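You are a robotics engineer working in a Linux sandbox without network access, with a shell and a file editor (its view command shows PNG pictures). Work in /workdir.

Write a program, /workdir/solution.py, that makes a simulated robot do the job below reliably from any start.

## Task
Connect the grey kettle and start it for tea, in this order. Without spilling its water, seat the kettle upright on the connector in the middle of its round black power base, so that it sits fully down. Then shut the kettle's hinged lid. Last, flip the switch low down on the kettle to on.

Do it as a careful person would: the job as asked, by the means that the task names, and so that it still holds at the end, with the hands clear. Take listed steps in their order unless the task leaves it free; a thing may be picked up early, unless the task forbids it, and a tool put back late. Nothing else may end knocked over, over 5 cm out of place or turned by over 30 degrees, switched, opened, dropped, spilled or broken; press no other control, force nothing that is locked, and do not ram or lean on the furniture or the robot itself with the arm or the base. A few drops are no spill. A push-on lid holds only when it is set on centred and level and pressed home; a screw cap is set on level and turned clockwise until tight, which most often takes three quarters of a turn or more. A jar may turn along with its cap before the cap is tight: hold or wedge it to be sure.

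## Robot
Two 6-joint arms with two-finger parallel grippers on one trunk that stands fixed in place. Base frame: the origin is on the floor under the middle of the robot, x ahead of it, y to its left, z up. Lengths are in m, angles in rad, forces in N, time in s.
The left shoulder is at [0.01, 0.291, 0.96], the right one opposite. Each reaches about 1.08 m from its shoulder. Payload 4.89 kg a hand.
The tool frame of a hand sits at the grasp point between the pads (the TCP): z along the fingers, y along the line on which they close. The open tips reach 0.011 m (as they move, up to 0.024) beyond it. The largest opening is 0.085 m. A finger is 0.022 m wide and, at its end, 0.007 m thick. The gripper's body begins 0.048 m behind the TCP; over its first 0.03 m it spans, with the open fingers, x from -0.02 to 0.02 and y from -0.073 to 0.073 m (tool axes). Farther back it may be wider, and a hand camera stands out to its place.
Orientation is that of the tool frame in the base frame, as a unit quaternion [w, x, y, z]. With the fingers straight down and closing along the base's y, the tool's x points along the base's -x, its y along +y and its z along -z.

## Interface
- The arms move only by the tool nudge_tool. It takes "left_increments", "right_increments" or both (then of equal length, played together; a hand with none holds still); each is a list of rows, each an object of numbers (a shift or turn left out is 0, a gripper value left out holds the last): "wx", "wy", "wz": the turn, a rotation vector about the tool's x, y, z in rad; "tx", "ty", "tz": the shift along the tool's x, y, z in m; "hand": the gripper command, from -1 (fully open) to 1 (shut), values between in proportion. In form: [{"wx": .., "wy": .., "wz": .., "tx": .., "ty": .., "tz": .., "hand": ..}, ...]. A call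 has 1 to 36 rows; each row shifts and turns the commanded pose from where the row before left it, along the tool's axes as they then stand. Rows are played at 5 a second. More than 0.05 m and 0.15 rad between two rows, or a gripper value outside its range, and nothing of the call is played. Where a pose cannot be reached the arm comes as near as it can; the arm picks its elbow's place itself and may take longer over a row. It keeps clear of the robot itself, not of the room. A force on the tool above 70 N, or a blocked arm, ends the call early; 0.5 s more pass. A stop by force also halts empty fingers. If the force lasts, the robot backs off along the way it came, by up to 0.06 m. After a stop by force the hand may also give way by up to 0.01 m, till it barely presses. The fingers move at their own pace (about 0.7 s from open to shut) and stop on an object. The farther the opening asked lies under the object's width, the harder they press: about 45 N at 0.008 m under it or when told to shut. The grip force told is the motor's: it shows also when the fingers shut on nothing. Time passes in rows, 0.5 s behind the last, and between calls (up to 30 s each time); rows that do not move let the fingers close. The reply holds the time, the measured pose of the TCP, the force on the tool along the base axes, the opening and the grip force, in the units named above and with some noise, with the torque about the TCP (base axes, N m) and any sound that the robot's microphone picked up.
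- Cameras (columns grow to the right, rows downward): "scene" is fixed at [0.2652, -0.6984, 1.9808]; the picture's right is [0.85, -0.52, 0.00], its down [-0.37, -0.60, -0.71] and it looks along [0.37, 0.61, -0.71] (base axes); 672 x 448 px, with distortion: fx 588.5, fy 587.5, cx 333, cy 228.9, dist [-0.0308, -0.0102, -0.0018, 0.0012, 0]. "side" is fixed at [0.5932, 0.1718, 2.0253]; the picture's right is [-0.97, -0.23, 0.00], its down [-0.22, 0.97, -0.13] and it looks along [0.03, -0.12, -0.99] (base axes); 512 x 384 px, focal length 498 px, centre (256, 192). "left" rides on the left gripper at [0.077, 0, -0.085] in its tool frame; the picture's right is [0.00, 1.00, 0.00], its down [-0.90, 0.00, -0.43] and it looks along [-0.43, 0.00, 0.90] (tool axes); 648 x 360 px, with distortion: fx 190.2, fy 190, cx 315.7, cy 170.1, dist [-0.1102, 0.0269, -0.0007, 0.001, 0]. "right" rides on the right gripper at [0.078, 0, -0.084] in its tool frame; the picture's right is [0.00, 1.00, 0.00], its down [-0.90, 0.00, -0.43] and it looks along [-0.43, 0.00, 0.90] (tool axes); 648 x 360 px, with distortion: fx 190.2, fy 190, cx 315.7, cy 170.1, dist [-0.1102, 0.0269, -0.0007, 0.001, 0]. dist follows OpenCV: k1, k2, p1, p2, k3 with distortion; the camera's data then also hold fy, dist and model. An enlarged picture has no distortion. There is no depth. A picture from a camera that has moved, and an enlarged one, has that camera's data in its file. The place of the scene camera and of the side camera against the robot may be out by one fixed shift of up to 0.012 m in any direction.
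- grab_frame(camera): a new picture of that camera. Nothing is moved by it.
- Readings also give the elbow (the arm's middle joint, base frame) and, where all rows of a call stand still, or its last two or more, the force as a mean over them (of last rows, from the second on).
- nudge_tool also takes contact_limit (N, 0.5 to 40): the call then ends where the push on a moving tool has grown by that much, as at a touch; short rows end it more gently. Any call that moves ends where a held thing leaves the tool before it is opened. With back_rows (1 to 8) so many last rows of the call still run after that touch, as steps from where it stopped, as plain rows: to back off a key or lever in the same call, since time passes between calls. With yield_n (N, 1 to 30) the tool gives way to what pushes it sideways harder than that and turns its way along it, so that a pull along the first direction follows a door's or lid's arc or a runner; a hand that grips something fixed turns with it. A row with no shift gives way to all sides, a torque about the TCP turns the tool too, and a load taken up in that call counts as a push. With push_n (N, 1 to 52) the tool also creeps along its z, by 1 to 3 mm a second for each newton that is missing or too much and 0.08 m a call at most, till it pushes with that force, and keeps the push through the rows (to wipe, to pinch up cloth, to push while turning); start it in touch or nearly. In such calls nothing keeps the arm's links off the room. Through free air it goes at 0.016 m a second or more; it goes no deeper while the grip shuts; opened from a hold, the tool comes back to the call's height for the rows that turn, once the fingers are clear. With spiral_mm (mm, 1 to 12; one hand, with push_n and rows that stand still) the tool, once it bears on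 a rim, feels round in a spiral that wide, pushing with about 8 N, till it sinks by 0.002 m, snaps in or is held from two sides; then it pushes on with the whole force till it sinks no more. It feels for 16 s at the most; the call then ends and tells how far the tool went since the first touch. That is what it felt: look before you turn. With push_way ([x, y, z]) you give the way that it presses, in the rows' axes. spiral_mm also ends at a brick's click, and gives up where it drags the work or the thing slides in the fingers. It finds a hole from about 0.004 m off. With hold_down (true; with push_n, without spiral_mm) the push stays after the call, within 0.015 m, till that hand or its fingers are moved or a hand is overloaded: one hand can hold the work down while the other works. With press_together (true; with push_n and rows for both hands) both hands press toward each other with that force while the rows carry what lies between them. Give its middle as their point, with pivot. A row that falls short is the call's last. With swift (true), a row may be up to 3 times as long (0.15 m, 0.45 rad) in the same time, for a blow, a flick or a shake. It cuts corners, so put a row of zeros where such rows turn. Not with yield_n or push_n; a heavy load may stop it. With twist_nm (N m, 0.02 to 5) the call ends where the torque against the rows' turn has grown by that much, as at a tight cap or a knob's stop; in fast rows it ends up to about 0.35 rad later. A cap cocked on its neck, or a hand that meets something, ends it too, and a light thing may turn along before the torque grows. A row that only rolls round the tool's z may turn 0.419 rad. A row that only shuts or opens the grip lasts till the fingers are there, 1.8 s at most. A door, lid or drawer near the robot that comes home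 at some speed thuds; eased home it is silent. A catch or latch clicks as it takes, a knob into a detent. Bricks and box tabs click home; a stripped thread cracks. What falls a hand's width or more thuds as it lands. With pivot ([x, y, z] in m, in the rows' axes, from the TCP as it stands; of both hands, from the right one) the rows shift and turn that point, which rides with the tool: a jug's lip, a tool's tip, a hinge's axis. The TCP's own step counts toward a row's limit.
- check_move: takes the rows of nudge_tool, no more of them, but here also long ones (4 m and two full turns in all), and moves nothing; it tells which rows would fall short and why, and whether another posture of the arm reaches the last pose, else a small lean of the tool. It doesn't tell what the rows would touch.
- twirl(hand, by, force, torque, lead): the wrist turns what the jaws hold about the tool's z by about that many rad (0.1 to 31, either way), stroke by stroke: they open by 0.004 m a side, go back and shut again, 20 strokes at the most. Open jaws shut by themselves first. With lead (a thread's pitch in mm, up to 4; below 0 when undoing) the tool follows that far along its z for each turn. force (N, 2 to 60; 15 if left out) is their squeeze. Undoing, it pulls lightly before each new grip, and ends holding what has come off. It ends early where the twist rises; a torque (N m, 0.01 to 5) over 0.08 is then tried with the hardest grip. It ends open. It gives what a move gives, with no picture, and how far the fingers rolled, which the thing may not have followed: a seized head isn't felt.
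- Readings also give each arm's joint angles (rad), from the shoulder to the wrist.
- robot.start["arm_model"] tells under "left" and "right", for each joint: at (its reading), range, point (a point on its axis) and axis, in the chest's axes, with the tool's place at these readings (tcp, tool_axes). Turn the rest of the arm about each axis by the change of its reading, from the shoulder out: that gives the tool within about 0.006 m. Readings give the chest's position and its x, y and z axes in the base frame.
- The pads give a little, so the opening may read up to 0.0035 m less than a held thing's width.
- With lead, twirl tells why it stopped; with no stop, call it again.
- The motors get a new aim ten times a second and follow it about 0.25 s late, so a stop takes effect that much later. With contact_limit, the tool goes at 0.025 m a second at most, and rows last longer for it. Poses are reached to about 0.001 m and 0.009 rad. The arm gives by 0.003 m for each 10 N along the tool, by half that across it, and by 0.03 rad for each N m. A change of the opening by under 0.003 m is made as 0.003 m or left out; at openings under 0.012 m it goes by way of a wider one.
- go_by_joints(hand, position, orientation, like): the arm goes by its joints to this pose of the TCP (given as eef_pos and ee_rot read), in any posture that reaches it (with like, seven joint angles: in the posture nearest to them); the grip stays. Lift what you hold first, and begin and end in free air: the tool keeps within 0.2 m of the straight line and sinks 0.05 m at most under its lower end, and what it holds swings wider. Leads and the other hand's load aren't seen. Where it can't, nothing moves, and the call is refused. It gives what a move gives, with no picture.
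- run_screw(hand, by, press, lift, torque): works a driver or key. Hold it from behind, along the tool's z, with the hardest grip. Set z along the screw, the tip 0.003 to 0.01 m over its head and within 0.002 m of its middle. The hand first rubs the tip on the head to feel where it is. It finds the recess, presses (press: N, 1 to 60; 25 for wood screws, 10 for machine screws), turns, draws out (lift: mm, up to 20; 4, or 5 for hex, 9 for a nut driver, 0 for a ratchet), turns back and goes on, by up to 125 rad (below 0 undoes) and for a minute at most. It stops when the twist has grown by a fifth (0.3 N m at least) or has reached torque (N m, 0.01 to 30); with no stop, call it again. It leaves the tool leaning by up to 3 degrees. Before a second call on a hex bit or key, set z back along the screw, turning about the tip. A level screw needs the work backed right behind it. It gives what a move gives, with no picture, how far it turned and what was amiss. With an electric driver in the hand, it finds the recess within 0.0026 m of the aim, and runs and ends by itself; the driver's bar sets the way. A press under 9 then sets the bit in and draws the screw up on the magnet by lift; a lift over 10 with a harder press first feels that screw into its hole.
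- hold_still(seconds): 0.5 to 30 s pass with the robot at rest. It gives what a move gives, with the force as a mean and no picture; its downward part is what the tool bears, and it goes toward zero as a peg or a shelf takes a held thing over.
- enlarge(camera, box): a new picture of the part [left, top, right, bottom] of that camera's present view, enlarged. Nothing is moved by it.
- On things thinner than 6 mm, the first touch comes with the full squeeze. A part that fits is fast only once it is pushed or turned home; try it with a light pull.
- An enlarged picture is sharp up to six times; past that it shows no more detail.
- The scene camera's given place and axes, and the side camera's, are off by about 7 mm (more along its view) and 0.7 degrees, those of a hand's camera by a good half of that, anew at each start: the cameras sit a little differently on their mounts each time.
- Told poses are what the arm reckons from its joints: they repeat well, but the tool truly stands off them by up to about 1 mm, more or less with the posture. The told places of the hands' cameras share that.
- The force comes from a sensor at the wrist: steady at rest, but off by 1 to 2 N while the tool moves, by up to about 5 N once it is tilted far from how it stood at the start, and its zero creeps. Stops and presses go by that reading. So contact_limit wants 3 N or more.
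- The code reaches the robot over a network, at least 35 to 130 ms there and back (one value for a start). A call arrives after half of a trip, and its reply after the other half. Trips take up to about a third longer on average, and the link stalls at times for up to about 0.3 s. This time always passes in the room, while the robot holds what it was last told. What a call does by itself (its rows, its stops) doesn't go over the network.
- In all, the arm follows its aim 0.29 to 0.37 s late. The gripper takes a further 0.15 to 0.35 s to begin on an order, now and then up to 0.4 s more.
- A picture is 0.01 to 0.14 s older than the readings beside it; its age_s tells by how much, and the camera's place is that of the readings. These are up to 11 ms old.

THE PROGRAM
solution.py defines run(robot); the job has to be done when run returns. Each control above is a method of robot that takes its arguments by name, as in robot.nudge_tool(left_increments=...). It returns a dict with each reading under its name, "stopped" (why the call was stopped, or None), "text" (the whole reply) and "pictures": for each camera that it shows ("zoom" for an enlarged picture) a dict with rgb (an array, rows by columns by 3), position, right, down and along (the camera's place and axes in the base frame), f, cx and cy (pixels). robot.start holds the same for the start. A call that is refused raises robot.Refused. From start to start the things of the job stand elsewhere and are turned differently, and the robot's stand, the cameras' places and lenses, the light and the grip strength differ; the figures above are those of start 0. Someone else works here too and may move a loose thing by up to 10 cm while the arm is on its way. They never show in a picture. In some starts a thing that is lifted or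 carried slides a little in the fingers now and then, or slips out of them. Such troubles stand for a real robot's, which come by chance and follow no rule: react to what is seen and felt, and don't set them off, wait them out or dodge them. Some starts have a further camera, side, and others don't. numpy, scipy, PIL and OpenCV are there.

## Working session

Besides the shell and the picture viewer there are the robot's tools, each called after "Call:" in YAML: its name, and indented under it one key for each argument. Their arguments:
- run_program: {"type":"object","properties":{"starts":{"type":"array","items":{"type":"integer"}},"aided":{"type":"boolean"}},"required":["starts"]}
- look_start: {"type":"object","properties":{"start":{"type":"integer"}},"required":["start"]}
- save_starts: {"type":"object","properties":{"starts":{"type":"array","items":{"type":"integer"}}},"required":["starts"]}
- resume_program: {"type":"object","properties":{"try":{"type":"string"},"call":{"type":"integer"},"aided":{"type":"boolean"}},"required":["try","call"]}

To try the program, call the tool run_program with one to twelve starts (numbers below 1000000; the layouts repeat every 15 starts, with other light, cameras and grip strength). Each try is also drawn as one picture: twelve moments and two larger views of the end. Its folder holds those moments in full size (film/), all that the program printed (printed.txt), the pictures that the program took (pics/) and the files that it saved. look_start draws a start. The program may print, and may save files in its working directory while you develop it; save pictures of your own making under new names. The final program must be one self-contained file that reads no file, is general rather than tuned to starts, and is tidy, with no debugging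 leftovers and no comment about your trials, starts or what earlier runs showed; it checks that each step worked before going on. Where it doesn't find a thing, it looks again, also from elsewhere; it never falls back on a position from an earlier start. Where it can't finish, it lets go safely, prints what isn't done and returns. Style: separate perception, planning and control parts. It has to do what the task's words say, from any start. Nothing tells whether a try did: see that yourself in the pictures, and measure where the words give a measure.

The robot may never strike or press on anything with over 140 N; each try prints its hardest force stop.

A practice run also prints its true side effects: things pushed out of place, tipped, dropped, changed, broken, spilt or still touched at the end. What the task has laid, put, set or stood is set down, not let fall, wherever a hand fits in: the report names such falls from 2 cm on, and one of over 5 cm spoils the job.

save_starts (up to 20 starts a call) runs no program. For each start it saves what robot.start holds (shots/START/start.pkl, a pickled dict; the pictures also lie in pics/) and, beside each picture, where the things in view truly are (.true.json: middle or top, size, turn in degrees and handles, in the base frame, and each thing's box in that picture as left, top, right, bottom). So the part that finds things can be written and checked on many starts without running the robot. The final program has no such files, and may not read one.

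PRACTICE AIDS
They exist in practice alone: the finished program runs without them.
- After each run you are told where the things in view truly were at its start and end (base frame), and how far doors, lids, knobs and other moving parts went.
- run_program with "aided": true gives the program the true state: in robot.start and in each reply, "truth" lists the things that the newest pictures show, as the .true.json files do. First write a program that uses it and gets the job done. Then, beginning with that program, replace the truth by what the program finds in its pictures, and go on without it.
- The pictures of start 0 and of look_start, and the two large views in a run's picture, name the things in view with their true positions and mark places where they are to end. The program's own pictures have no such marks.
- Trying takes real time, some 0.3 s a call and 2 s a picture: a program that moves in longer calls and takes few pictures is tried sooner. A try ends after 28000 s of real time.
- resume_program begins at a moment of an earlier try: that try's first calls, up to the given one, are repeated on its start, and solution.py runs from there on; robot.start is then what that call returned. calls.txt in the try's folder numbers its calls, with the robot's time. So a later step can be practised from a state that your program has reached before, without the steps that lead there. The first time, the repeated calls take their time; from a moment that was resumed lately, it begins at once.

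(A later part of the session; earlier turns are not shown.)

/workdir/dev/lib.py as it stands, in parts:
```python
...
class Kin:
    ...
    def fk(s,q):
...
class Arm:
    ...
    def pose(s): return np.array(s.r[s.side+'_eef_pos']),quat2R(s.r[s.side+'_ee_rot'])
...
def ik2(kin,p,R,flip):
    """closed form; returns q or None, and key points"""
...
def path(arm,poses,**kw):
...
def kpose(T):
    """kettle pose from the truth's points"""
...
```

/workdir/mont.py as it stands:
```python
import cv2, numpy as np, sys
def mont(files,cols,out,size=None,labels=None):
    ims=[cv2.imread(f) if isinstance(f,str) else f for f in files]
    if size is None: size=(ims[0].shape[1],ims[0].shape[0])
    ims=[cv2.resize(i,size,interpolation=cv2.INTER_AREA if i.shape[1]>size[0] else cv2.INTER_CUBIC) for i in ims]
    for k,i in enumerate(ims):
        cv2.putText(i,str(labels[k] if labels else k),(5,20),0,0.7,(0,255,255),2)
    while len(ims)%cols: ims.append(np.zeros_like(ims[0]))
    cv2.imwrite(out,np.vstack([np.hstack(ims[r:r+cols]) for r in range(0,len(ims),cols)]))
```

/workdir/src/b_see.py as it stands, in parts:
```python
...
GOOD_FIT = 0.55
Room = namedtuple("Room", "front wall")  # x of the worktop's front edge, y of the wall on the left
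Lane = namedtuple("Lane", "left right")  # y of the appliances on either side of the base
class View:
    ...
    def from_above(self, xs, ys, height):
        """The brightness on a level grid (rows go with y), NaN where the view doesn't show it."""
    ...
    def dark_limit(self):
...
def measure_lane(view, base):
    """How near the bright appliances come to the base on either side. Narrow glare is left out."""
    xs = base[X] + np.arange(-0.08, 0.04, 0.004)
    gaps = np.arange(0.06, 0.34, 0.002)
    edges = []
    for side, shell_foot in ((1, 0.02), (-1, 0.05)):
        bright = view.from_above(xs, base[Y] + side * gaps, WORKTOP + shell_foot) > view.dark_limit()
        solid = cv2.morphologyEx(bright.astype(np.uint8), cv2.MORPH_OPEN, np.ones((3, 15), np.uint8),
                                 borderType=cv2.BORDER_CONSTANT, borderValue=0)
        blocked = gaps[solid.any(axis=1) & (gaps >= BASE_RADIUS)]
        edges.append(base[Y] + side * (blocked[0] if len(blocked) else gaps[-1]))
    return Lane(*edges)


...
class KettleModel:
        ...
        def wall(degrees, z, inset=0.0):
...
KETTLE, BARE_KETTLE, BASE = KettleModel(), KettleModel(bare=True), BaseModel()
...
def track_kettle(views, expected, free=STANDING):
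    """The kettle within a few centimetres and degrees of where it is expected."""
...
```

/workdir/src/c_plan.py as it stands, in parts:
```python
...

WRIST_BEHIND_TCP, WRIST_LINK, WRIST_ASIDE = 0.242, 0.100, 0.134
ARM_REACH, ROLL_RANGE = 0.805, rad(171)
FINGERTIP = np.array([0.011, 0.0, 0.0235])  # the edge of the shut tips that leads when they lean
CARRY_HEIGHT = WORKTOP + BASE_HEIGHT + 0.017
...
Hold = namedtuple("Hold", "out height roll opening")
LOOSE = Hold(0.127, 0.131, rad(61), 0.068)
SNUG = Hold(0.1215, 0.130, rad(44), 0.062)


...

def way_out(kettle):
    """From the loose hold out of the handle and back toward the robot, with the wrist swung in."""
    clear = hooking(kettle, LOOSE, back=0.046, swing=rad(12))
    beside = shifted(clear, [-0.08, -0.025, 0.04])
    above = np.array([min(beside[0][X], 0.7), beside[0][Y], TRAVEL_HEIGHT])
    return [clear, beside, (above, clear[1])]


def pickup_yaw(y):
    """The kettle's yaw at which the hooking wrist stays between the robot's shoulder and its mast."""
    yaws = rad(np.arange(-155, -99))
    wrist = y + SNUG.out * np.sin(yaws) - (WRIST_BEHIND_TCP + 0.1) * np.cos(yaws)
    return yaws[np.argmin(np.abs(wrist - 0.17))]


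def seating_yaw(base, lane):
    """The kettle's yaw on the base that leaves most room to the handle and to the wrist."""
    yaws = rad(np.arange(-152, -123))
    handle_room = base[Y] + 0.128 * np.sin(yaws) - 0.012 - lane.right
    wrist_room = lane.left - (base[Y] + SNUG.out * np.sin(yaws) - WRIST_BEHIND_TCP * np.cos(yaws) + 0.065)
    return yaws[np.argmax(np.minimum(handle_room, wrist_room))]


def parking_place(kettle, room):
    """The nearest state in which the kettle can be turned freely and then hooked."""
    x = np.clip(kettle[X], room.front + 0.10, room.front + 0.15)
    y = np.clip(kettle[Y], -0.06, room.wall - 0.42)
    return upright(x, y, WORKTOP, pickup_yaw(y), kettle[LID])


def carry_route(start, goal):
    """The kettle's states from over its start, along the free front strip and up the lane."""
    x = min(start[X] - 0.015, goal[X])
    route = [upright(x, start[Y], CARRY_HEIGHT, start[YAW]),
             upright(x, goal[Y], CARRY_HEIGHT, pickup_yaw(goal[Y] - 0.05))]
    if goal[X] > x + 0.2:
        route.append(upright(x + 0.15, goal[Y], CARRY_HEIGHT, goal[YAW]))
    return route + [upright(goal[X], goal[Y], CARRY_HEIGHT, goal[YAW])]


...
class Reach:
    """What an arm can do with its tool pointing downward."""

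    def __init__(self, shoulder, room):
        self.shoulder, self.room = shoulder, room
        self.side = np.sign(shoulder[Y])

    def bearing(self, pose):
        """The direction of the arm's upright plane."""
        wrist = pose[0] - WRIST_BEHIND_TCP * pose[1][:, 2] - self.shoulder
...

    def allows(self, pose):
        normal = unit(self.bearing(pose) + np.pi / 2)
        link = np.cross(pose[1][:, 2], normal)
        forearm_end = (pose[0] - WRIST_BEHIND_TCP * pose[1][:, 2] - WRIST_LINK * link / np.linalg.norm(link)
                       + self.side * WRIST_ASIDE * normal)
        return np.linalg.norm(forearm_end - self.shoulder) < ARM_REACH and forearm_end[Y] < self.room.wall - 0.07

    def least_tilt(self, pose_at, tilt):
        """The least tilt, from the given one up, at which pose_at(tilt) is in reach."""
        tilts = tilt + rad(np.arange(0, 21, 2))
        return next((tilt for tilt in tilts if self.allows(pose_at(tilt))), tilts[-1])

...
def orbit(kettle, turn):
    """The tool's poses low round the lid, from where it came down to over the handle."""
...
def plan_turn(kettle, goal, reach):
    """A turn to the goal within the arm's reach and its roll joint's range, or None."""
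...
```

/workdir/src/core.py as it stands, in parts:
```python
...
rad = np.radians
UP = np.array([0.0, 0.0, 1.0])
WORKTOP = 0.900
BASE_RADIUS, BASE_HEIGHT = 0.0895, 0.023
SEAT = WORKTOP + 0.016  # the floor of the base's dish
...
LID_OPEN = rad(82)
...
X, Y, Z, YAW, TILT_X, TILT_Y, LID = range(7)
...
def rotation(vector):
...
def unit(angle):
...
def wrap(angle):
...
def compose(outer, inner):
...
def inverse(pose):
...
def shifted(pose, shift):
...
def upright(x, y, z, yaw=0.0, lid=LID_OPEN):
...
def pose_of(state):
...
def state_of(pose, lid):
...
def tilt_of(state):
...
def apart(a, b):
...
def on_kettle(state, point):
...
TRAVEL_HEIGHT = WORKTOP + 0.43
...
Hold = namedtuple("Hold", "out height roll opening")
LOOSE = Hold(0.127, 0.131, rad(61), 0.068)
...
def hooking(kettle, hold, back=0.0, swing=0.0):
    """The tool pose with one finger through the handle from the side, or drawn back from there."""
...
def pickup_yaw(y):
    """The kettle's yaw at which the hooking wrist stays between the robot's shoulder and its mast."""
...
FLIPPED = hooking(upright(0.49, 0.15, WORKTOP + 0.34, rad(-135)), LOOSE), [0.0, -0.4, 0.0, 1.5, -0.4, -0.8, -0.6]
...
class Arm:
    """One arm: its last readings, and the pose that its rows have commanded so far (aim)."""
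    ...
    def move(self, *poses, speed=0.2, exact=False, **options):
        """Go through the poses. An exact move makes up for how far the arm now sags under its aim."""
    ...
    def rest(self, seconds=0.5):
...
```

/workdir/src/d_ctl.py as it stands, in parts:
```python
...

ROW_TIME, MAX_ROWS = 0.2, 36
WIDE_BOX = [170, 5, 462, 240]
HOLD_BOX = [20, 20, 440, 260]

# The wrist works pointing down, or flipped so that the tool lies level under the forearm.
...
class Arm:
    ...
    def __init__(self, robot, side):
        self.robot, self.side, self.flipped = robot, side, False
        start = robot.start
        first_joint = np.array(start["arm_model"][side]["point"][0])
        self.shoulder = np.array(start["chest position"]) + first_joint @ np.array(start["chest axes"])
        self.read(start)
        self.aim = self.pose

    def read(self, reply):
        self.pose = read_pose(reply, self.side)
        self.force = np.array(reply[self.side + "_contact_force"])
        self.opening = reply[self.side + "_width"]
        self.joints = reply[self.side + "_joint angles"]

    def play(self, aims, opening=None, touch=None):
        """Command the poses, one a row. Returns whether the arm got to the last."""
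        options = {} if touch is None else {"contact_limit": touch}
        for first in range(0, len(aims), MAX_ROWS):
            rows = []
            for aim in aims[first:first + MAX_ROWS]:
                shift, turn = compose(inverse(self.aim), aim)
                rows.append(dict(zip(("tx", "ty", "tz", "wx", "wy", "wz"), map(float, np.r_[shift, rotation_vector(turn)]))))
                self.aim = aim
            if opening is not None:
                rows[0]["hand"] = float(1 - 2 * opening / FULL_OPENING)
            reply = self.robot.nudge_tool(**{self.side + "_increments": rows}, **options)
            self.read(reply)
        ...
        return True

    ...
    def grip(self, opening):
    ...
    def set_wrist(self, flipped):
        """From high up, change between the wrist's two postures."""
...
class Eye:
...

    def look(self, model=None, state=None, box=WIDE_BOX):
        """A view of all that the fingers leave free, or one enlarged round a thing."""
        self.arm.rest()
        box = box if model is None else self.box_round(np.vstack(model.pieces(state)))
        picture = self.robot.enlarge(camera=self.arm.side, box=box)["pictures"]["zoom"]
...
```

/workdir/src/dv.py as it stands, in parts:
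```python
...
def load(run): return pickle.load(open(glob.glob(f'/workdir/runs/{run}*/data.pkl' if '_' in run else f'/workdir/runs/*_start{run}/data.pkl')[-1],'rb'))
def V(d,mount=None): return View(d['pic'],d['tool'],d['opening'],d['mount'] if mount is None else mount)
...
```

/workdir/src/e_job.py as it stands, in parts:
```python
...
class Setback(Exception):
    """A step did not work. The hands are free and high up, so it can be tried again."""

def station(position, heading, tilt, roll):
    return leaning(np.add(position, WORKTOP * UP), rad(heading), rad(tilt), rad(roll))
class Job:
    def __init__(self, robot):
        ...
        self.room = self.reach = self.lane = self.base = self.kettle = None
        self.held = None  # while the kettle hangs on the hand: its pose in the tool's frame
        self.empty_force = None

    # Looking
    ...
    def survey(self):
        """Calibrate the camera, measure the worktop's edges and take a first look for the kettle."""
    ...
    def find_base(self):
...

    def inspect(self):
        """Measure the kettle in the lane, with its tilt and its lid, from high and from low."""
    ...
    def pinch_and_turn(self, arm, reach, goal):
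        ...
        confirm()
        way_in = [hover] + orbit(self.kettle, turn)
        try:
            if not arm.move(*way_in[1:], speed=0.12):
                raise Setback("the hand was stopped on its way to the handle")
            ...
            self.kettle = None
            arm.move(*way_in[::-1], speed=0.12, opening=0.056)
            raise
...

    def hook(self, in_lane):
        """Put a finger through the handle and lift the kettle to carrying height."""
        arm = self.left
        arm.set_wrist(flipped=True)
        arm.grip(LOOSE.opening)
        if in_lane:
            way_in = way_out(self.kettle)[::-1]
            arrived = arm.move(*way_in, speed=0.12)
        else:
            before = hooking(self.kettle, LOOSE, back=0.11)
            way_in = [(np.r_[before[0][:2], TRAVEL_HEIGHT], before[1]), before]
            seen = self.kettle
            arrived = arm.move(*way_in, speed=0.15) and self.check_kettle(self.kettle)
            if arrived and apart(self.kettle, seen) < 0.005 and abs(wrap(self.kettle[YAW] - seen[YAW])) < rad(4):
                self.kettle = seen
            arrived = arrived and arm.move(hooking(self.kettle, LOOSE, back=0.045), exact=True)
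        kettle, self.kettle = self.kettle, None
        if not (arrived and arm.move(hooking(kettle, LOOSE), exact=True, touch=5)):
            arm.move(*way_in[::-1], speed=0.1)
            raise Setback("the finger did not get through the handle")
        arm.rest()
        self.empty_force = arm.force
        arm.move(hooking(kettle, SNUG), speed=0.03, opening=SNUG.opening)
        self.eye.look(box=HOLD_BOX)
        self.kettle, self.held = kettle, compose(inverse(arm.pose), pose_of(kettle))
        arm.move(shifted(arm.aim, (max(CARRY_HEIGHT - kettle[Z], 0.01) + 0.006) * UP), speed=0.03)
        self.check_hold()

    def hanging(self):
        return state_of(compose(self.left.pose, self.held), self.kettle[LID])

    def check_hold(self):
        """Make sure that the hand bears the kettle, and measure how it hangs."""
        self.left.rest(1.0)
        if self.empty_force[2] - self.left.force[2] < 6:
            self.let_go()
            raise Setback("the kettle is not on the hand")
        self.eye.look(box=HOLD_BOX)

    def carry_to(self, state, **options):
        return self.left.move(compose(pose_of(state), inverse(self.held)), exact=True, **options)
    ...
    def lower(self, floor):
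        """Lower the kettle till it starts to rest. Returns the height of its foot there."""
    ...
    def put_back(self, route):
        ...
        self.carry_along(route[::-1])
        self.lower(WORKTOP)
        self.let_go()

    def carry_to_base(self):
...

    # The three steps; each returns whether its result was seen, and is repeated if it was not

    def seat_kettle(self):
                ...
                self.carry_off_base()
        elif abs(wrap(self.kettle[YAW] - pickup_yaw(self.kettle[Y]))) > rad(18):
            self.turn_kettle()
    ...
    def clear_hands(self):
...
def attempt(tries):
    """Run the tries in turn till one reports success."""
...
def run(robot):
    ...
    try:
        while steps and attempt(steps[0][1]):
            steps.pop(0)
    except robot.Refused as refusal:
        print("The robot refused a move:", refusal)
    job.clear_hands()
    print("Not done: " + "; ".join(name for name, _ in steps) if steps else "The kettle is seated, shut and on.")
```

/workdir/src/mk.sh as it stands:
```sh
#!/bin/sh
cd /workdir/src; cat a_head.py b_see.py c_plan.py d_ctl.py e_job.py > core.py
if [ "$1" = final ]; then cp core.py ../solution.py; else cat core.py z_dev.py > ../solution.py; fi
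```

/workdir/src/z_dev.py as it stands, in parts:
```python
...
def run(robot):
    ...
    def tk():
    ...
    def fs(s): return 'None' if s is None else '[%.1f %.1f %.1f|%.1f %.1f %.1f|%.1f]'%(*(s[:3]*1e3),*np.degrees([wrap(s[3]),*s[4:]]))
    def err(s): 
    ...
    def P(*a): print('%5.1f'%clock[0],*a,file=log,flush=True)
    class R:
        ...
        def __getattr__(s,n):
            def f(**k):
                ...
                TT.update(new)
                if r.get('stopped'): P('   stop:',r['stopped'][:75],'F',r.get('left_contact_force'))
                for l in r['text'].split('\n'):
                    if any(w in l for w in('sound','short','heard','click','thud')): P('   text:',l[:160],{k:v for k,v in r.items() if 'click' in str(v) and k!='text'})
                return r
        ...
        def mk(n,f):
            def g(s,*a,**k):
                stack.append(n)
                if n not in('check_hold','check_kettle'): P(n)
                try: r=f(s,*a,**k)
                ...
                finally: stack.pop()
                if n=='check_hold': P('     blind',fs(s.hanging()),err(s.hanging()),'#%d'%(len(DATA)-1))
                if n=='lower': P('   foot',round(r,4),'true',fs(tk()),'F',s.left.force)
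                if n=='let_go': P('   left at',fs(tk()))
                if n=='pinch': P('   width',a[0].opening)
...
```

```bash
cd /workdir && grep -h "text: heard" runs/016_start136/log.txt | head -2; grep -n " 83[0-9]\.[0-9] s" runs/016_start137/calls.txt; sed -n '190,200p' runs/016_start137/log.txt | cut -c1-150; cat src/core.py > solution.py && cat >> solution.py <<'E'

def run(robot):
    np.set_printoptions(precision=3,suppress=True,linewidth=160)
    a=Arm.__new__(Arm); a.side='left'; a.flipped=True
    class R:
        def __getattr__(s,n):
            def f(**k):
                r=getattr(robot,n)(**k); print(n,r.get('stopped'),r['left_eef_pos'],r['left_joint angles'],r['left_elbow'],[l[:200] for l in r['text'].split('\n') if 'reach' in l or 'short' in l]); return r
            return f
    a.robot=R(); a.rest(); a.aim=a.pose
    k=upright(0.4533,0.1931,0.9,rad(-111.9)); b=hooking(k,LOOSE,back=0.11); print(b[0])
    a.move((np.r_[b[0][:2],TRAVEL_HEIGHT],b[1])); a.move(b,speed=0.15)
    robot.grab_frame(camera='scene')
    a.move(FLIPPED[0]); a.move(shifted(FLIPPED[0],[0.9,0,0.2])); print(a.aim[0]); a.move(shifted(a.aim,[-0.2,0,0])); print(a.aim[0])
E
```

```text
216.7    text: heard: click {'heard': 'click'}
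233.5    text: heard: click {'heard': 'click'}
440:440 833.9 s go_by_joints
441:441 834.9 s nudge_tool
442:442 836.7 s nudge_tool
443:443 838.0 s nudge_tool
444:444 839.7 s nudge_tool
809.9    search_kettle [454.7 193.2 900.0|-112.0 0.0 0.0|82.0] q0.75 err[1.4 0.1 0.1|-0.1 -0.0 -0.2|0.2] #101
809.9 carry_to_base
809.9 find_base
820.3    search_base [928.9 191.1] q0.55 err [1.9 0.1]
824.9    fit [927.2 191. ] q0.96 err [ 0.2 -0. ]
826.1    measure_lane [0.393 0.065]
826.1    seating_yaw -139.0
826.1 hook
836.7    stop: stopped in row 7 (left hand): the arm was blocked (forearm on something out F [2.4, 1.2, -2.5]
838.0    stop: stopped in row 3 (left hand): the arm was blocked; the commanded pose is no F [2.0, 1.8, -1.8]
838.0    !! hook the finger did not get through the handle
```

Call:
resume_program:
  try: "016_start137"
  call: 441

```text
start 137: the program ran to its end; ended at 846 s after 7 calls; force stops 0; side effects: none; picture: runs/018_start137/film.png
truly, at the start (base frame, m): kettle middle [0.579, 0.176, 0.998], turned -19.0 degrees; kettle base middle [0.925, 0.19, 0.911], turned 64.0 degrees; kettle lid middle [0.6, 0.17, 1.156], turned to 82.0 degrees (shut 0.0, open 82.0); kettle switch middle [0.569, 0.077, 0.922], turned to 0.0 degrees (shut 0.0, open 14.0)
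truly, at the end (base frame, m): kettle middle [0.442, 0.164, 0.998], turned -112.0 degrees; kettle base middle [0.927, 0.191, 0.911], turned 63.0 degrees; kettle lid middle [0.434, 0.144, 1.156], turned to 81.8 degrees (shut 0.0, open 82.0); kettle switch middle [0.343, 0.178, 0.922], turned to 0.0 degrees (shut 0.0, open 14.0)
truly, parts that move: kettle lid turns from 0 (shut) to 82 (open) degrees: 82 at the start, 81.7 to 82 on the way, 81.8 at the end; kettle switch turns from 0 (shut) to 14 (open) degrees: 0 at the start, 0 to 0 on the way, 0 at the end; toaster lever slides from 0 (shut) to 76 (open) mm: -0 at the start, -0 to -0 on the way, -0 at the end; sandwich press lid turns from 0 (shut) to 100 (open) degrees: -0 at the start, -0 to -0 on the way, -0 at the end; sandwich press switch turns from -7 (shut) to 7 (open) degrees: -7 at the start, -7 to -7 on the way, -7 at the end; toaster browning dial turns from 0 (shut) to 250 (open) degrees: 100 at the start, 100 to 100 on the way, 100 at the end
hold_still None [0.4025, 0.0576, 1.3705] [0.291, -0.328, 0.0, 1.555, -0.459, -1.079, -0.559] [-0.0731, 0.4531, 1.362] []
[0.308 0.115 1.042]
nudge_tool stopped in row 5 (left hand): the arm was blocked; the commanded pose is now the measured one [0.3255, 0.1065, 1.335] [0.677, -0.475, 0.0, 1.73, -0.421, -1.805, -0.483] [-0.0961, 0.536, 1.3379] []
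nudge_tool stopped in row 3 (left hand): the arm was blocked (forearm on something outside); the commanded pose is now the measured one [0.3272, 0.1057, 1.3227] [0.674, -0.478, 0.0, 1.761, -0.398, -1.805, -0.485] [-0.0971, 0.5371, 1.337] []
nudge_tool None [0.4021, 0.0596, 1.3711] [0.286, -0.33, 0.0, 1.552, -0.469, -1.075, -0.567] [-0.0741, 0.4519, 1.3621] []
nudge_tool None [0.7437, 0.0604, 1.4465] [0.106, 0.719, 0.0, 0.021, -0.96, -0.895, -0.586] [0.337, 0.3831, 1.2799] ['left hand out of reach, approached as far as the arm can: row 11 (row 11: joint 3 at its end (1 is at the shoulder); short by 0.035 m and 0.0 rad)']
[0.744 0.06  1.446]
nudge_tool None [0.5439, 0.0595, 1.446] [0.171, 0.019, 0.0, 1.059, -0.614, -0.962, -0.578] [0.067, 0.4118, 1.385] []
[0.544 0.06  1.446]
```

```bash
cd /workdir/src && cat > t_elbow.py <<'E'
import sys; sys.path.append('../dev')
from dv import *
import lib
s=pickle.load(open('../shots/0/start.pkl','rb')); k=lib.Kin(s,'left')
L=Hold(0.1236,0.138,rad(70),0.056)
for dy in (0,):
  for dyaw in(-10,0,10):
    print('dyaw',dyaw)
    for y in(-0.08,0,0.08,0.13,0.155,0.18,0.2):
        row=[]
        for x in(0.44,0.46,0.48,0.5,0.53,0.56):
            K=upright(x,y,0.9,pickup_yaw(y)+rad(dyaw)); b=hooking(K,L,0.11); ps=[b,(np.r_[b[0][:2],TRAVEL_HEIGHT],b[1]),hooking(K,L)]
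            Q=[lib.ik2(k,*p,1) for p in ps]
            row.append('   -  ' if any(q is None for q in Q) else '%.3f/%.2f'%(max(k.fk(q)[2][2][1] for q in Q),max(q[2] for q in Q)))
        print('%5.2f %4.0f'%(y,np.degrees(K[3])),*row)
q=np.array([0.677,-0.475,1.73,-0.421,-1.805,-0.483]); print(k.fk(q)[2])
E
python t_elbow.py
```

```text
dyaw -10
-0.08 -163 0.464/2.34 0.455/2.31 0.447/2.27 0.440/2.24 0.431/2.18 0.424/2.12
 0.00 -147 0.503/2.45 0.490/2.43 0.479/2.40 0.468/2.38 0.455/2.33 0.444/2.28
 0.08 -134 0.533/2.50 0.516/2.48 0.501/2.47 0.488/2.45 0.471/2.41 0.457/2.37
 0.13 -126 0.548/2.51 0.530/2.50 0.513/2.49 0.498/2.47 0.479/2.44 0.464/2.40
 0.15 -122 0.554/2.51 0.536/2.50 0.518/2.49 0.503/2.48 0.483/2.45 0.467/2.41
 0.18 -118 0.558/2.51 0.540/2.50 0.522/2.49 0.506/2.48 0.486/2.45 0.470/2.42
 0.20 -115 0.560/2.51 0.541/2.51 0.524/2.50 0.507/2.48 0.487/2.46 0.470/2.42
dyaw 0
-0.08 -153 0.493/2.32 0.482/2.30 0.472/2.27 0.462/2.25 0.449/2.20 0.437/2.15
 0.00 -137 0.524/2.36 0.514/2.35 0.503/2.33 0.492/2.31 0.476/2.28 0.462/2.24
 0.08 -124 0.540/2.37 0.530/2.37 0.520/2.36 0.509/2.34 0.492/2.32 0.477/2.29
 0.13 -116 0.543/2.37 0.534/2.37 0.524/2.36 0.513/2.35 0.497/2.33 0.481/2.30
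 0.15 -112 0.543/2.37 0.534/2.37 0.525/2.36 0.514/2.35 0.498/2.33 0.482/2.30
 0.18 -108 0.542/2.37 0.534/2.36 0.524/2.36 0.514/2.35 0.498/2.32 0.482/2.29
 0.20 -105 0.542/2.37 0.533/2.36 0.524/2.36 0.513/2.35 0.497/2.32 0.482/2.30
dyaw 10
-0.08 -143 0.490/2.24 0.482/2.23 0.474/2.21 0.466/2.19 0.453/2.16 0.440/2.12
 0.00 -127 0.495/2.23 0.489/2.22 0.483/2.21 0.476/2.20 0.465/2.18 0.453/2.15
 0.08 -114 0.495/2.22 0.491/2.22 0.486/2.21 0.480/2.20 0.469/2.18 0.458/2.16
 0.13 -106 0.493/2.21 0.489/2.21 0.484/2.21 0.478/2.20 0.468/2.18 0.457/2.15
 0.15 -102 0.491/2.21 0.487/2.21 0.482/2.20 0.476/2.19 0.466/2.17 0.455/2.15
 0.18  -98 0.489/2.21 0.485/2.20 0.480/2.20 0.474/2.19 0.464/2.17 0.453/2.14
 0.20  -95 0.488/2.21 0.484/2.20 0.479/2.20 0.473/2.19 0.463/2.17 0.452/2.14
[[ 0.0602  0.42    0.9601]
 [-0.0263  0.3125  0.9601]
 [-0.0956  0.5363  1.338 ]
 [ 0.1947  0.3028  1.4598]
 [ 0.1152  0.2039  1.4598]
 [ 0.1969  0.168   1.3501]]
```

```bash
cd /workdir/src && python - <<'E'
def edit(p,pairs):
    s=open(p).read()
    for a,b in pairs:
        if isinstance(a,tuple):
            i=s.index(a[0]); j=s.index(a[1],i); s=s[:i]+b+s[j:]
        else:
            assert a in s,(p,a); s=s.replace(a,b)
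    open(p,'w').write(s)
edit('b_see.py',[
('''    xs = base[X] + np.arange(-0.08, 0.04, 0.004)''','''    xs = base[X] + np.arange(-0.14, 0.04, 0.004)'''),
('''    for side, shell_foot in ((1, 0.02), (-1, 0.05)):
        bright = view.from_above(xs, base[Y] + side * gaps, WORKTOP + shell_foot) > view.dark_limit()''',
'''    for side, height in ((1, 0.02), (-1, 0.10)):  # the toaster is bright from its foot, the grill at its lid
        bright = view.from_above(xs, base[Y] + side * gaps, WORKTOP + height) > view.dark_limit()'''),
])
edit('c_plan.py',[
('''WRIST_BEHIND_TCP, WRIST_LINK, WRIST_ASIDE = 0.242, 0.100, 0.134
''','''UPPER_ARM, FOREARM = 0.425, 0.392
WRIST_BEHIND_TCP, WRIST_LINK, WRIST_ASIDE = 0.242, 0.100, 0.134
'''),
('''LOOSE = Hold(0.127, 0.131, rad(61), 0.068)
SNUG = Hold(0.1215, 0.130, rad(44), 0.062)
''','''LOOSE = Hold(0.1236, 0.138, rad(70), 0.056)
SNUG = Hold(0.1212, 0.1362, rad(53), 0.050)
SETTLING = np.array([0.0009, -0.0022, -0.0008])  # of the foot, in the kettle's axes, as the fingers take its weight
'''),
('''def way_out(kettle):''','''def way_in(kettle):
    """From high up to where the fingers point at the handle and the camera sees it."""
    position, axes = hooking(kettle, LOOSE, back=0.11)
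    return [(np.r_[position[:2], TRAVEL_HEIGHT], axes), (position, axes)]


def way_out(kettle):'''),
("np.abs(wrist - 0.17)","np.abs(wrist - 0.135)"),
('''    return yaws[np.argmax(np.minimum(handle_room, wrist_room))]''','''    return yaws[np.argmax(np.minimum(np.maximum(handle_room, 0.01), wrist_room) + 0.1 * handle_room)]'''),
("x = np.clip(kettle[X], room.front + 0.10, room.front + 0.15)","x = np.clip(kettle[X], max(room.front + 0.10, 0.485), max(room.front + 0.15, 0.485))"),
("def carry_route(start, goal):","def carry_route(start, goal, room):"),
("x = min(start[X] - 0.015, goal[X])","x = min(start[X], room.front + 0.145)"),
("pickup_yaw(goal[Y] - 0.05)","pickup_yaw(goal[Y] - 0.085)"),
('''    """What an arm can do with its tool pointing downward."""''','''    """Which poses an arm can take without stretching out or meeting the wall."""'''),
(("    def allows(self, pose):","    def least_tilt"),'''    def allows(self, pose, flipped=False):
        forward, normal = unit(self.bearing(pose)), unit(self.bearing(pose) + np.pi / 2)
        link = np.cross(pose[1][:, 2], normal) * (1 if flipped else -1)
        forearm_end = (pose[0] - WRIST_BEHIND_TCP * pose[1][:, 2] + WRIST_LINK * link / np.linalg.norm(link)
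                       + self.side * WRIST_ASIDE * normal) - self.shoulder
        span = np.linalg.norm(forearm_end)
        if span > ARM_REACH:
            return False
        rise = (np.arctan2(forearm_end[Z], forearm_end @ forward)
                + np.arccos(min(1.0, (UPPER_ARM ** 2 + span ** 2 - FOREARM ** 2) / (2 * UPPER_ARM * span))))
        elbow = UPPER_ARM * np.cos(rise) * forward
        return self.shoulder[Y] + max(forearm_end[Y], elbow[Y]) < self.room.wall - 0.07

    def can_hook(self, kettle):
        parked = parking_place(kettle, self.room)
        return (apart(kettle, parked) < 0.03 and -rad(18) < wrap(kettle[YAW] - parked[YAW]) < rad(10)
                and all(self.allows(pose, flipped=True) for pose in way_in(kettle)))

'''),
])
edit('d_ctl.py',[
("HOLD_BOX = [20, 20, 440, 260]\n",""),
("def look(self, model=None, state=None, box=WIDE_BOX):","def look(self, model=None, state=None):"),
("box = box if model is None else","box = WIDE_BOX if model is None else"),
('''ROW_TIME, MAX_ROWS = 0.2, 36
''','''ROW_TIME, MAX_ROWS = 0.2, 36
GIVE_PER_NEWTON, GIVE_PER_NEWTON_METRE = 0.00017, 0.028
'''),
('''        self.robot, self.side, self.flipped = robot, side, False
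''','''        self.robot, self.side, self.flipped = robot, side, False
        self.clicks = 0
        self.unloaded = None  # round a carry: the empty hand's force and torque, in the tool's axes
'''),
('''        self.force = np.array(reply[self.side + "_contact_force"])
''','''        self.wrench = np.array([reply[self.side + "_contact_force"], reply[self.side + "_wrist_torque"]], float)
        self.clicks += "click" in str(reply.get("heard"))
'''),
('''    def play(self, aims,''','''    def tare(self):
        self.rest(1.0)
        self.unloaded = self.wrench @ self.pose[1]

    def load(self):
        """The force and the torque that have come onto the hand since it was tared."""
        return np.zeros((2, 3)) if self.unloaded is None else self.wrench - self.unloaded @ self.pose[1].T

    def weight(self):
        return -self.load()[0, Z]

    def forget_aim(self):
        """A stop makes the pose of that moment the commanded one, and a load sags the arm from there."""
        force, torque = self.load()
        self.aim = self.pose[0] - GIVE_PER_NEWTON * force, rotation(-GIVE_PER_NEWTON_METRE * torque) @ self.pose[1]

    def play(self, aims,'''),
('''                self.aim = self.pose
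                return False''','''                self.forget_aim()
                return False'''),
])
edit('e_job.py',[
('''def station(''','''class Stuck(Exception):
    """The hand cannot move on without dragging the kettle along."""


def station('''),
("        self.empty_force = None\n",""),
("way_in = [hover] + orbit(self.kettle, turn)","descent = [hover] + orbit(self.kettle, turn)"),
("arm.move(*way_in[1:], speed=0.12)","arm.move(*descent[1:], speed=0.12)"),
("arm.move(*way_in[::-1], speed=0.12, opening=0.056)","arm.move(*descent[::-1], speed=0.12, opening=0.056)"),
(("    def hook(self, in_lane):","    # The three steps"),'''    def hook(self, in_lane):
        """Put a finger through the handle and lift the kettle to carrying height."""
        arm, kettle = self.left, self.kettle
        arm.set_wrist(flipped=True)
        arm.grip(LOOSE.opening)
        approach = way_out(kettle)[::-1] if in_lane else way_in(kettle)
        arrived = arm.move(*approach, speed=0.15)
        if arrived and not in_lane:
            arrived = self.still_there(kettle) and arm.move(hooking(kettle, LOOSE, back=0.045), exact=True, touch=8)
        if not (arrived and arm.move(hooking(kettle, LOOSE), exact=True, touch=5)):
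            self.kettle = None
            arm.move(*approach[::-1], speed=0.1)
            raise Setback("the finger did not get through the handle")
        arm.tare()
        arm.move(hooking(kettle, SNUG), speed=0.03, opening=SNUG.opening)
        self.held = compose(inverse(arm.pose), compose(pose_of(kettle), (SETTLING, np.eye(3))))
        arm.move(shifted(arm.aim, (max(CARRY_HEIGHT - kettle[Z], 0.01) + 0.006) * UP), speed=0.03)
        self.check_hold()

    def hanging(self):
        return state_of(compose(self.left.pose, self.held), self.kettle[LID])

    def check_hold(self):
        """Make sure that the hand bears the kettle."""
        self.left.rest()
        self.borne = self.left.weight()
        if self.borne < 6:
            self.let_go(self.hanging())
            raise Setback("the kettle is not on the hand")

    def carry_to(self, state, speed):
        """Returns whether the kettle got there. It is levelled again after each stop on the way."""
        def go(goal, **options):
            return self.left.move(compose(pose_of(goal), inverse(self.held)), exact=True, **options)

        for _ in range(5):
            if go(state, speed=speed, touch=20):
                return True
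            now = self.hanging()
            go(upright(now[X], now[Y], max(now[Z], state[Z]), now[YAW]), speed=0.04)
            self.check_hold()
        return False

    def carry_along(self, route):
        """Returns how many of the route's states were reached."""
        for done, state in enumerate(route):
            if not self.carry_to(state, speed=0.05):
                return done
            self.check_hold()
        return len(route)

    def sink(self, kettle, bearing):
        """Go down in small steps till the hand bears no more than so much. Returns the kettle's state."""
        arm = self.left
        height = arm.pose[0][Z]
        for _ in range(40):
            if arm.weight() < bearing:
                break
            arm.move(shifted(arm.aim, -0.002 * UP))
        return upright(kettle[X], kettle[Y], kettle[Z] + arm.pose[0][Z] - height, kettle[YAW], kettle[LID])

    def feel_for_dish(self, goal):
        """Lower the kettle till it touches, at the goal and else round it. Returns its state in the dish, or None."""
        for aside in ((0, 0), (0, 0.007), (0, -0.007), (0, 0), (0.006, 0), (-0.006, 0)):
            over = upright(*on_kettle(goal, np.r_[aside, BASE_HEIGHT + WORKTOP + 0.006 - SEAT]), goal[YAW])
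            for _ in range(4):
                self.carry_to(over, speed=0.02)
                if apart(self.hanging(), over) < 0.0015 and tilt_of(self.hanging()) < rad(0.5):
                    break
            self.check_hold()
            touched = self.sink(self.hanging(), self.borne - 4)
            if -0.007 < touched[Z] - SEAT < 0.003:
                return touched
            self.carry_to(upright(touched[X], touched[Y], over[Z], touched[YAW]), speed=0.02)
        return None

    def let_go(self, kettle):
        """Take the finger out of the resting kettle's handle, giving way where it rubs, and go up."""
        arm, self.held, self.kettle = self.left, None, None
        for _ in range(10):
            if not arm.move(hooking(kettle, LOOSE), speed=0.02, exact=True, opening=LOOSE.opening):
                continue
            push = arm.load()[0]
            clear, beside, above = way_out(kettle)
            if np.linalg.norm(push) > 3.5:
                kettle[:3] += 0.003 * push / np.linalg.norm(push)
            elif arm.move(clear, beside, touch=5):
                arm.unloaded = None
                arm.move(above, speed=0.15)
                return
            else:
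                kettle[Z] -= 0.003
        raise Stuck("the finger does not come out of the handle")

    def set_down(self, kettle):
        resting = self.sink(kettle, 4)
        self.let_go(resting.copy())
        return resting

    def put_back(self, route):
        """Carry the kettle back along its route and stand it on the worktop."""
        now = self.hanging()
        if self.carry_along([upright(now[X], now[Y], CARRY_HEIGHT, now[YAW])] + route[::-1]) > len(route):
            self.carry_to(upright(route[0][X], route[0][Y], WORKTOP + 0.008, route[0][YAW]), speed=0.02)
        self.set_down(self.hanging())

    def carry_to_base(self):
        self.find_base()
        goal = upright(self.base[X], self.base[Y], SEAT, seating_yaw(self.base, self.lane))
        self.hook(in_lane=False)
        route = carry_route(self.kettle, goal, self.room)
        done = self.carry_along(route)
        touched = self.feel_for_dish(goal) if done == len(route) else None
        if touched is None:
            self.put_back(route[:max(done, 1)])
            raise Setback("the kettle did not go down into the base")
        self.kettle = self.set_down(touched)
        self.inspect()

    def carry_off_base(self):
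        start = self.kettle
        self.hook(in_lane=True)
        self.put_back(carry_route(parking_place(start, self.room), start, self.room))

'''),
("        self.held = None  # while the kettle hangs on the hand: its pose in the tool's frame\n","        self.held = self.borne = None  # while the kettle hangs on the hand: its pose in the tool's frame, its weight\n"),
('''    def inspect(self):''','''    def still_there(self, kettle):
        """Whether the kettle is seen to stand as it did."""
        seen, quality = track_kettle([self.eye.look(KETTLE, kettle)], kettle)
        return quality > GOOD_FIT and apart(seen, kettle) < 0.006 and abs(wrap(seen[YAW] - kettle[YAW])) < rad(4.5)

    def inspect(self):'''),
("elif abs(wrap(self.kettle[YAW] - pickup_yaw(self.kettle[Y]))) > rad(18):","elif not self.reach.can_hook(self.kettle):"),
('''            self.lower(WORKTOP)
            self.let_go()
        if not''','''            self.set_down(self.hanging())
        if not'''),
(("    try:\n        while steps","    print(\"Not done"),'''    try:
        try:
            while steps and attempt(steps[0][1]):
                steps.pop(0)
        except robot.Refused as refusal:
            print("The robot refused a move:", refusal)
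        job.clear_hands()
    except (Stuck, robot.Refused) as trouble:
        print("The hand is not clear:", trouble)
'''),
])
edit('z_dev.py',[
("P('   text:',l[:160],{k:v for k,v in r.items() if 'click' in str(v) and k!='text'})","P('   text:',l[:160])"),
("if n=='check_hold': P('     blind',fs(s.hanging()),err(s.hanging()),'#%d'%(len(DATA)-1))","if n=='check_hold':\n                    if 'truth' in robot.start: R().enlarge(camera='left',box=[100,100,200,200])\n                    P('     blind',fs(s.hanging()),err(s.hanging()),'w%.1f'%s.borne,s.left.opening,(np.cross(s.left.load()[0],s.left.load()[1])/s.borne**2@s.left.pose[1]*1e3).round())"),
("if n=='lower': P('   foot',round(r,4),'true',fs(tk()),'F',s.left.force)","if n=='sink':\n                    if 'truth' in robot.start: R().enlarge(camera='left',box=[100,100,200,200])\n                    P('   foot',fs(r),'true',fs(tk()),'F',s.left.load()[0].round(1))"),
("if n not in('check_hold','check_kettle'): P(n)","if n not in('check_hold','check_kettle','still_there','sink','set_down','carry_along','seat_kettle','pinch','park','turn_kettle'): P(n)"),
("r['stopped'][:75]","r['stopped'][:100]"),
])
E
./mk.sh; cat > t_plan.py <<'E'
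import sys; sys.path.append('../dev')
from dv import *
import lib,ds
s=pickle.load(open('../shots/0/start.pkl','rb')); k=lib.Kin(s,'left')
print(FLIPPED[0][0],lib.ik2(k,*FLIPPED[0],1),FLIPPED[1])
for i in range(15):
    D,T=ds.survey(i); K=lib.kpose({a.split()[-1]:v for a,v in T.items() if a.startswith('kettle')}); K=state_of(K,LID_OPEN)
    xf={0:.44,8:.44,12:.44,3:.34,5:.34,7:.34,9:.34,11:.34}.get(i,.39); wall=0.625 if i==5 else 0.575; room=Room(xf,wall+0.017); r=Reach(np.array([0.06,0.42,0.96]),room)
    goal=parking_place(K,room); t=plan_turn(K,goal,r)
    B=T['kettle base']['centre']; ys=[seating_yaw(B,Lane(wall-0.18,wall-0.482+d)) for d in(-0.01,0,0.015)]; g=upright(*B[:2],SEAT,ys[1])
    poses=way_in(goal)+[hooking(s,SNUG) for s in carry_route(goal,g,room)]+way_out(g)
    Q=[lib.ik2(k,*p,1) for p in poses]; ok=all(q is not None for q in Q)
    tol=[d for d in range(-20,20,2) if r.can_hook(goal+np.array([-0.015,0,0,rad(d),0,0,0]))]
    print(i,r.can_hook(K),K[:2],'->',goal[:2],np.degrees([K[3],goal[3],*ys]).round(),t and np.degrees(t).round(),ok and 'elbow %.3f'%max(k.fk(q)[2][2][1] for q in Q),tol[0],tol[-1])
for r in('015_start131','015_start132','015_start133','016_start135','016_start136','016_start137','016_start138','016_start139','016_start140'):
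    D=load(r); d=[d for d in D if d['tag']=='find_base'][3]; l=measure_lane(V(d),np.array(d['base'])); print(r,'%.3f %.3f'%l,np.degrees(seating_yaw(d['base'],l)).round(),end='; ')
E
python t_plan.py
```

```text
[0.4054 0.0598 1.3776] [ 0.2808 -0.3206  1.5297 -0.4811 -1.0694 -0.4066] [0.0, -0.4, 0.0, 1.5, -0.4, -0.8, -0.6]
0 False [ 0.6339 -0.0213] -> [ 0.59   -0.0213] [ 163. -135. -143. -145. -145.] [-17. -17.  45.] elbow 0.444 -16 10
1 False [0.4628 0.0859] -> [0.49   0.0859] [   8. -117. -129. -131. -133.] [-172. -172.   63.] elbow 0.499 -16 10
2 False [0.5488 0.1866] -> [0.54  0.172] [ -19. -104. -143. -145. -145.] [ 98. 158.  76.] elbow 0.480 -16 10
3 False [0.4852 0.141 ] -> [0.4852 0.141 ] [ -25. -109. -136. -137. -140.] [106. 151.  71.] elbow 0.504 0 10
4 False [0.463  0.1695] -> [0.49   0.1695] [ -53. -104. -129. -131. -133.] [127. 127.  76.] elbow 0.499 -2 10
5 False [0.4542 0.0504] -> [0.485  0.0504] [ 120. -123. -124. -124. -126.] [-60. -60.  57.] elbow 0.500 -16 10
6 False [0.464  0.0586] -> [0.49   0.0586] [ -38. -122. -124. -124. -127.] [ 81. 141.  58.] elbow 0.500 -16 10
7 False [0.473  0.0709] -> [0.485  0.0709] [ -86. -120. -124. -124. -126.] [94. 94. 60.] elbow 0.503 -16 10
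8 False [ 0.5782 -0.0747] -> [ 0.5782 -0.06  ] [ 130. -142. -125. -127. -130.] [-50. -50.  38.] elbow 0.440 -16 10
9 False [0.5809 0.1181] -> [0.49   0.1181] [  96. -112. -124. -124. -124.] [-84. -84.  68.] elbow 0.500 -16 10
10 False [0.6015 0.0785] -> [0.54   0.0785] [ 110. -118. -133. -135. -138.] [-70. -70.  62.] elbow 0.477 -16 10
11 False [0.5147 0.0071] -> [0.49   0.0071] [ 179. -130. -134. -136. -138.] [-1. -1. 50.] elbow 0.493 -16 10
12 False [0.5888 0.1941] -> [0.5888 0.172 ] [  -7. -104. -126. -128. -131.] [-135. -180.   76.] elbow 0.458 -16 10
13 False [ 0.5138 -0.0751] -> [ 0.5138 -0.06  ] [  61. -142. -143. -145. -145.] [-119. -119.   38.] elbow 0.467 -16 10
14 True [0.5682 0.1451] -> [0.54   0.1451] [-121. -108. -124. -124. -124.] [59. 59. 72.] elbow 0.480 -16 10
015_start131 0.395 0.107 -138.0; 015_start132 0.392 0.076 -125.0; 015_start133 0.394 0.100 -145.0; 016_start135 0.393 0.081 -143.0; 016_start136 0.394 0.106 -133.0; 016_start137 0.394 0.082 -143.0; 016_start138 0.392 0.106 -139.0; 016_start139 0.392 0.078 -128.0; 016_start140 0.443 0.163 -126.0; 
```

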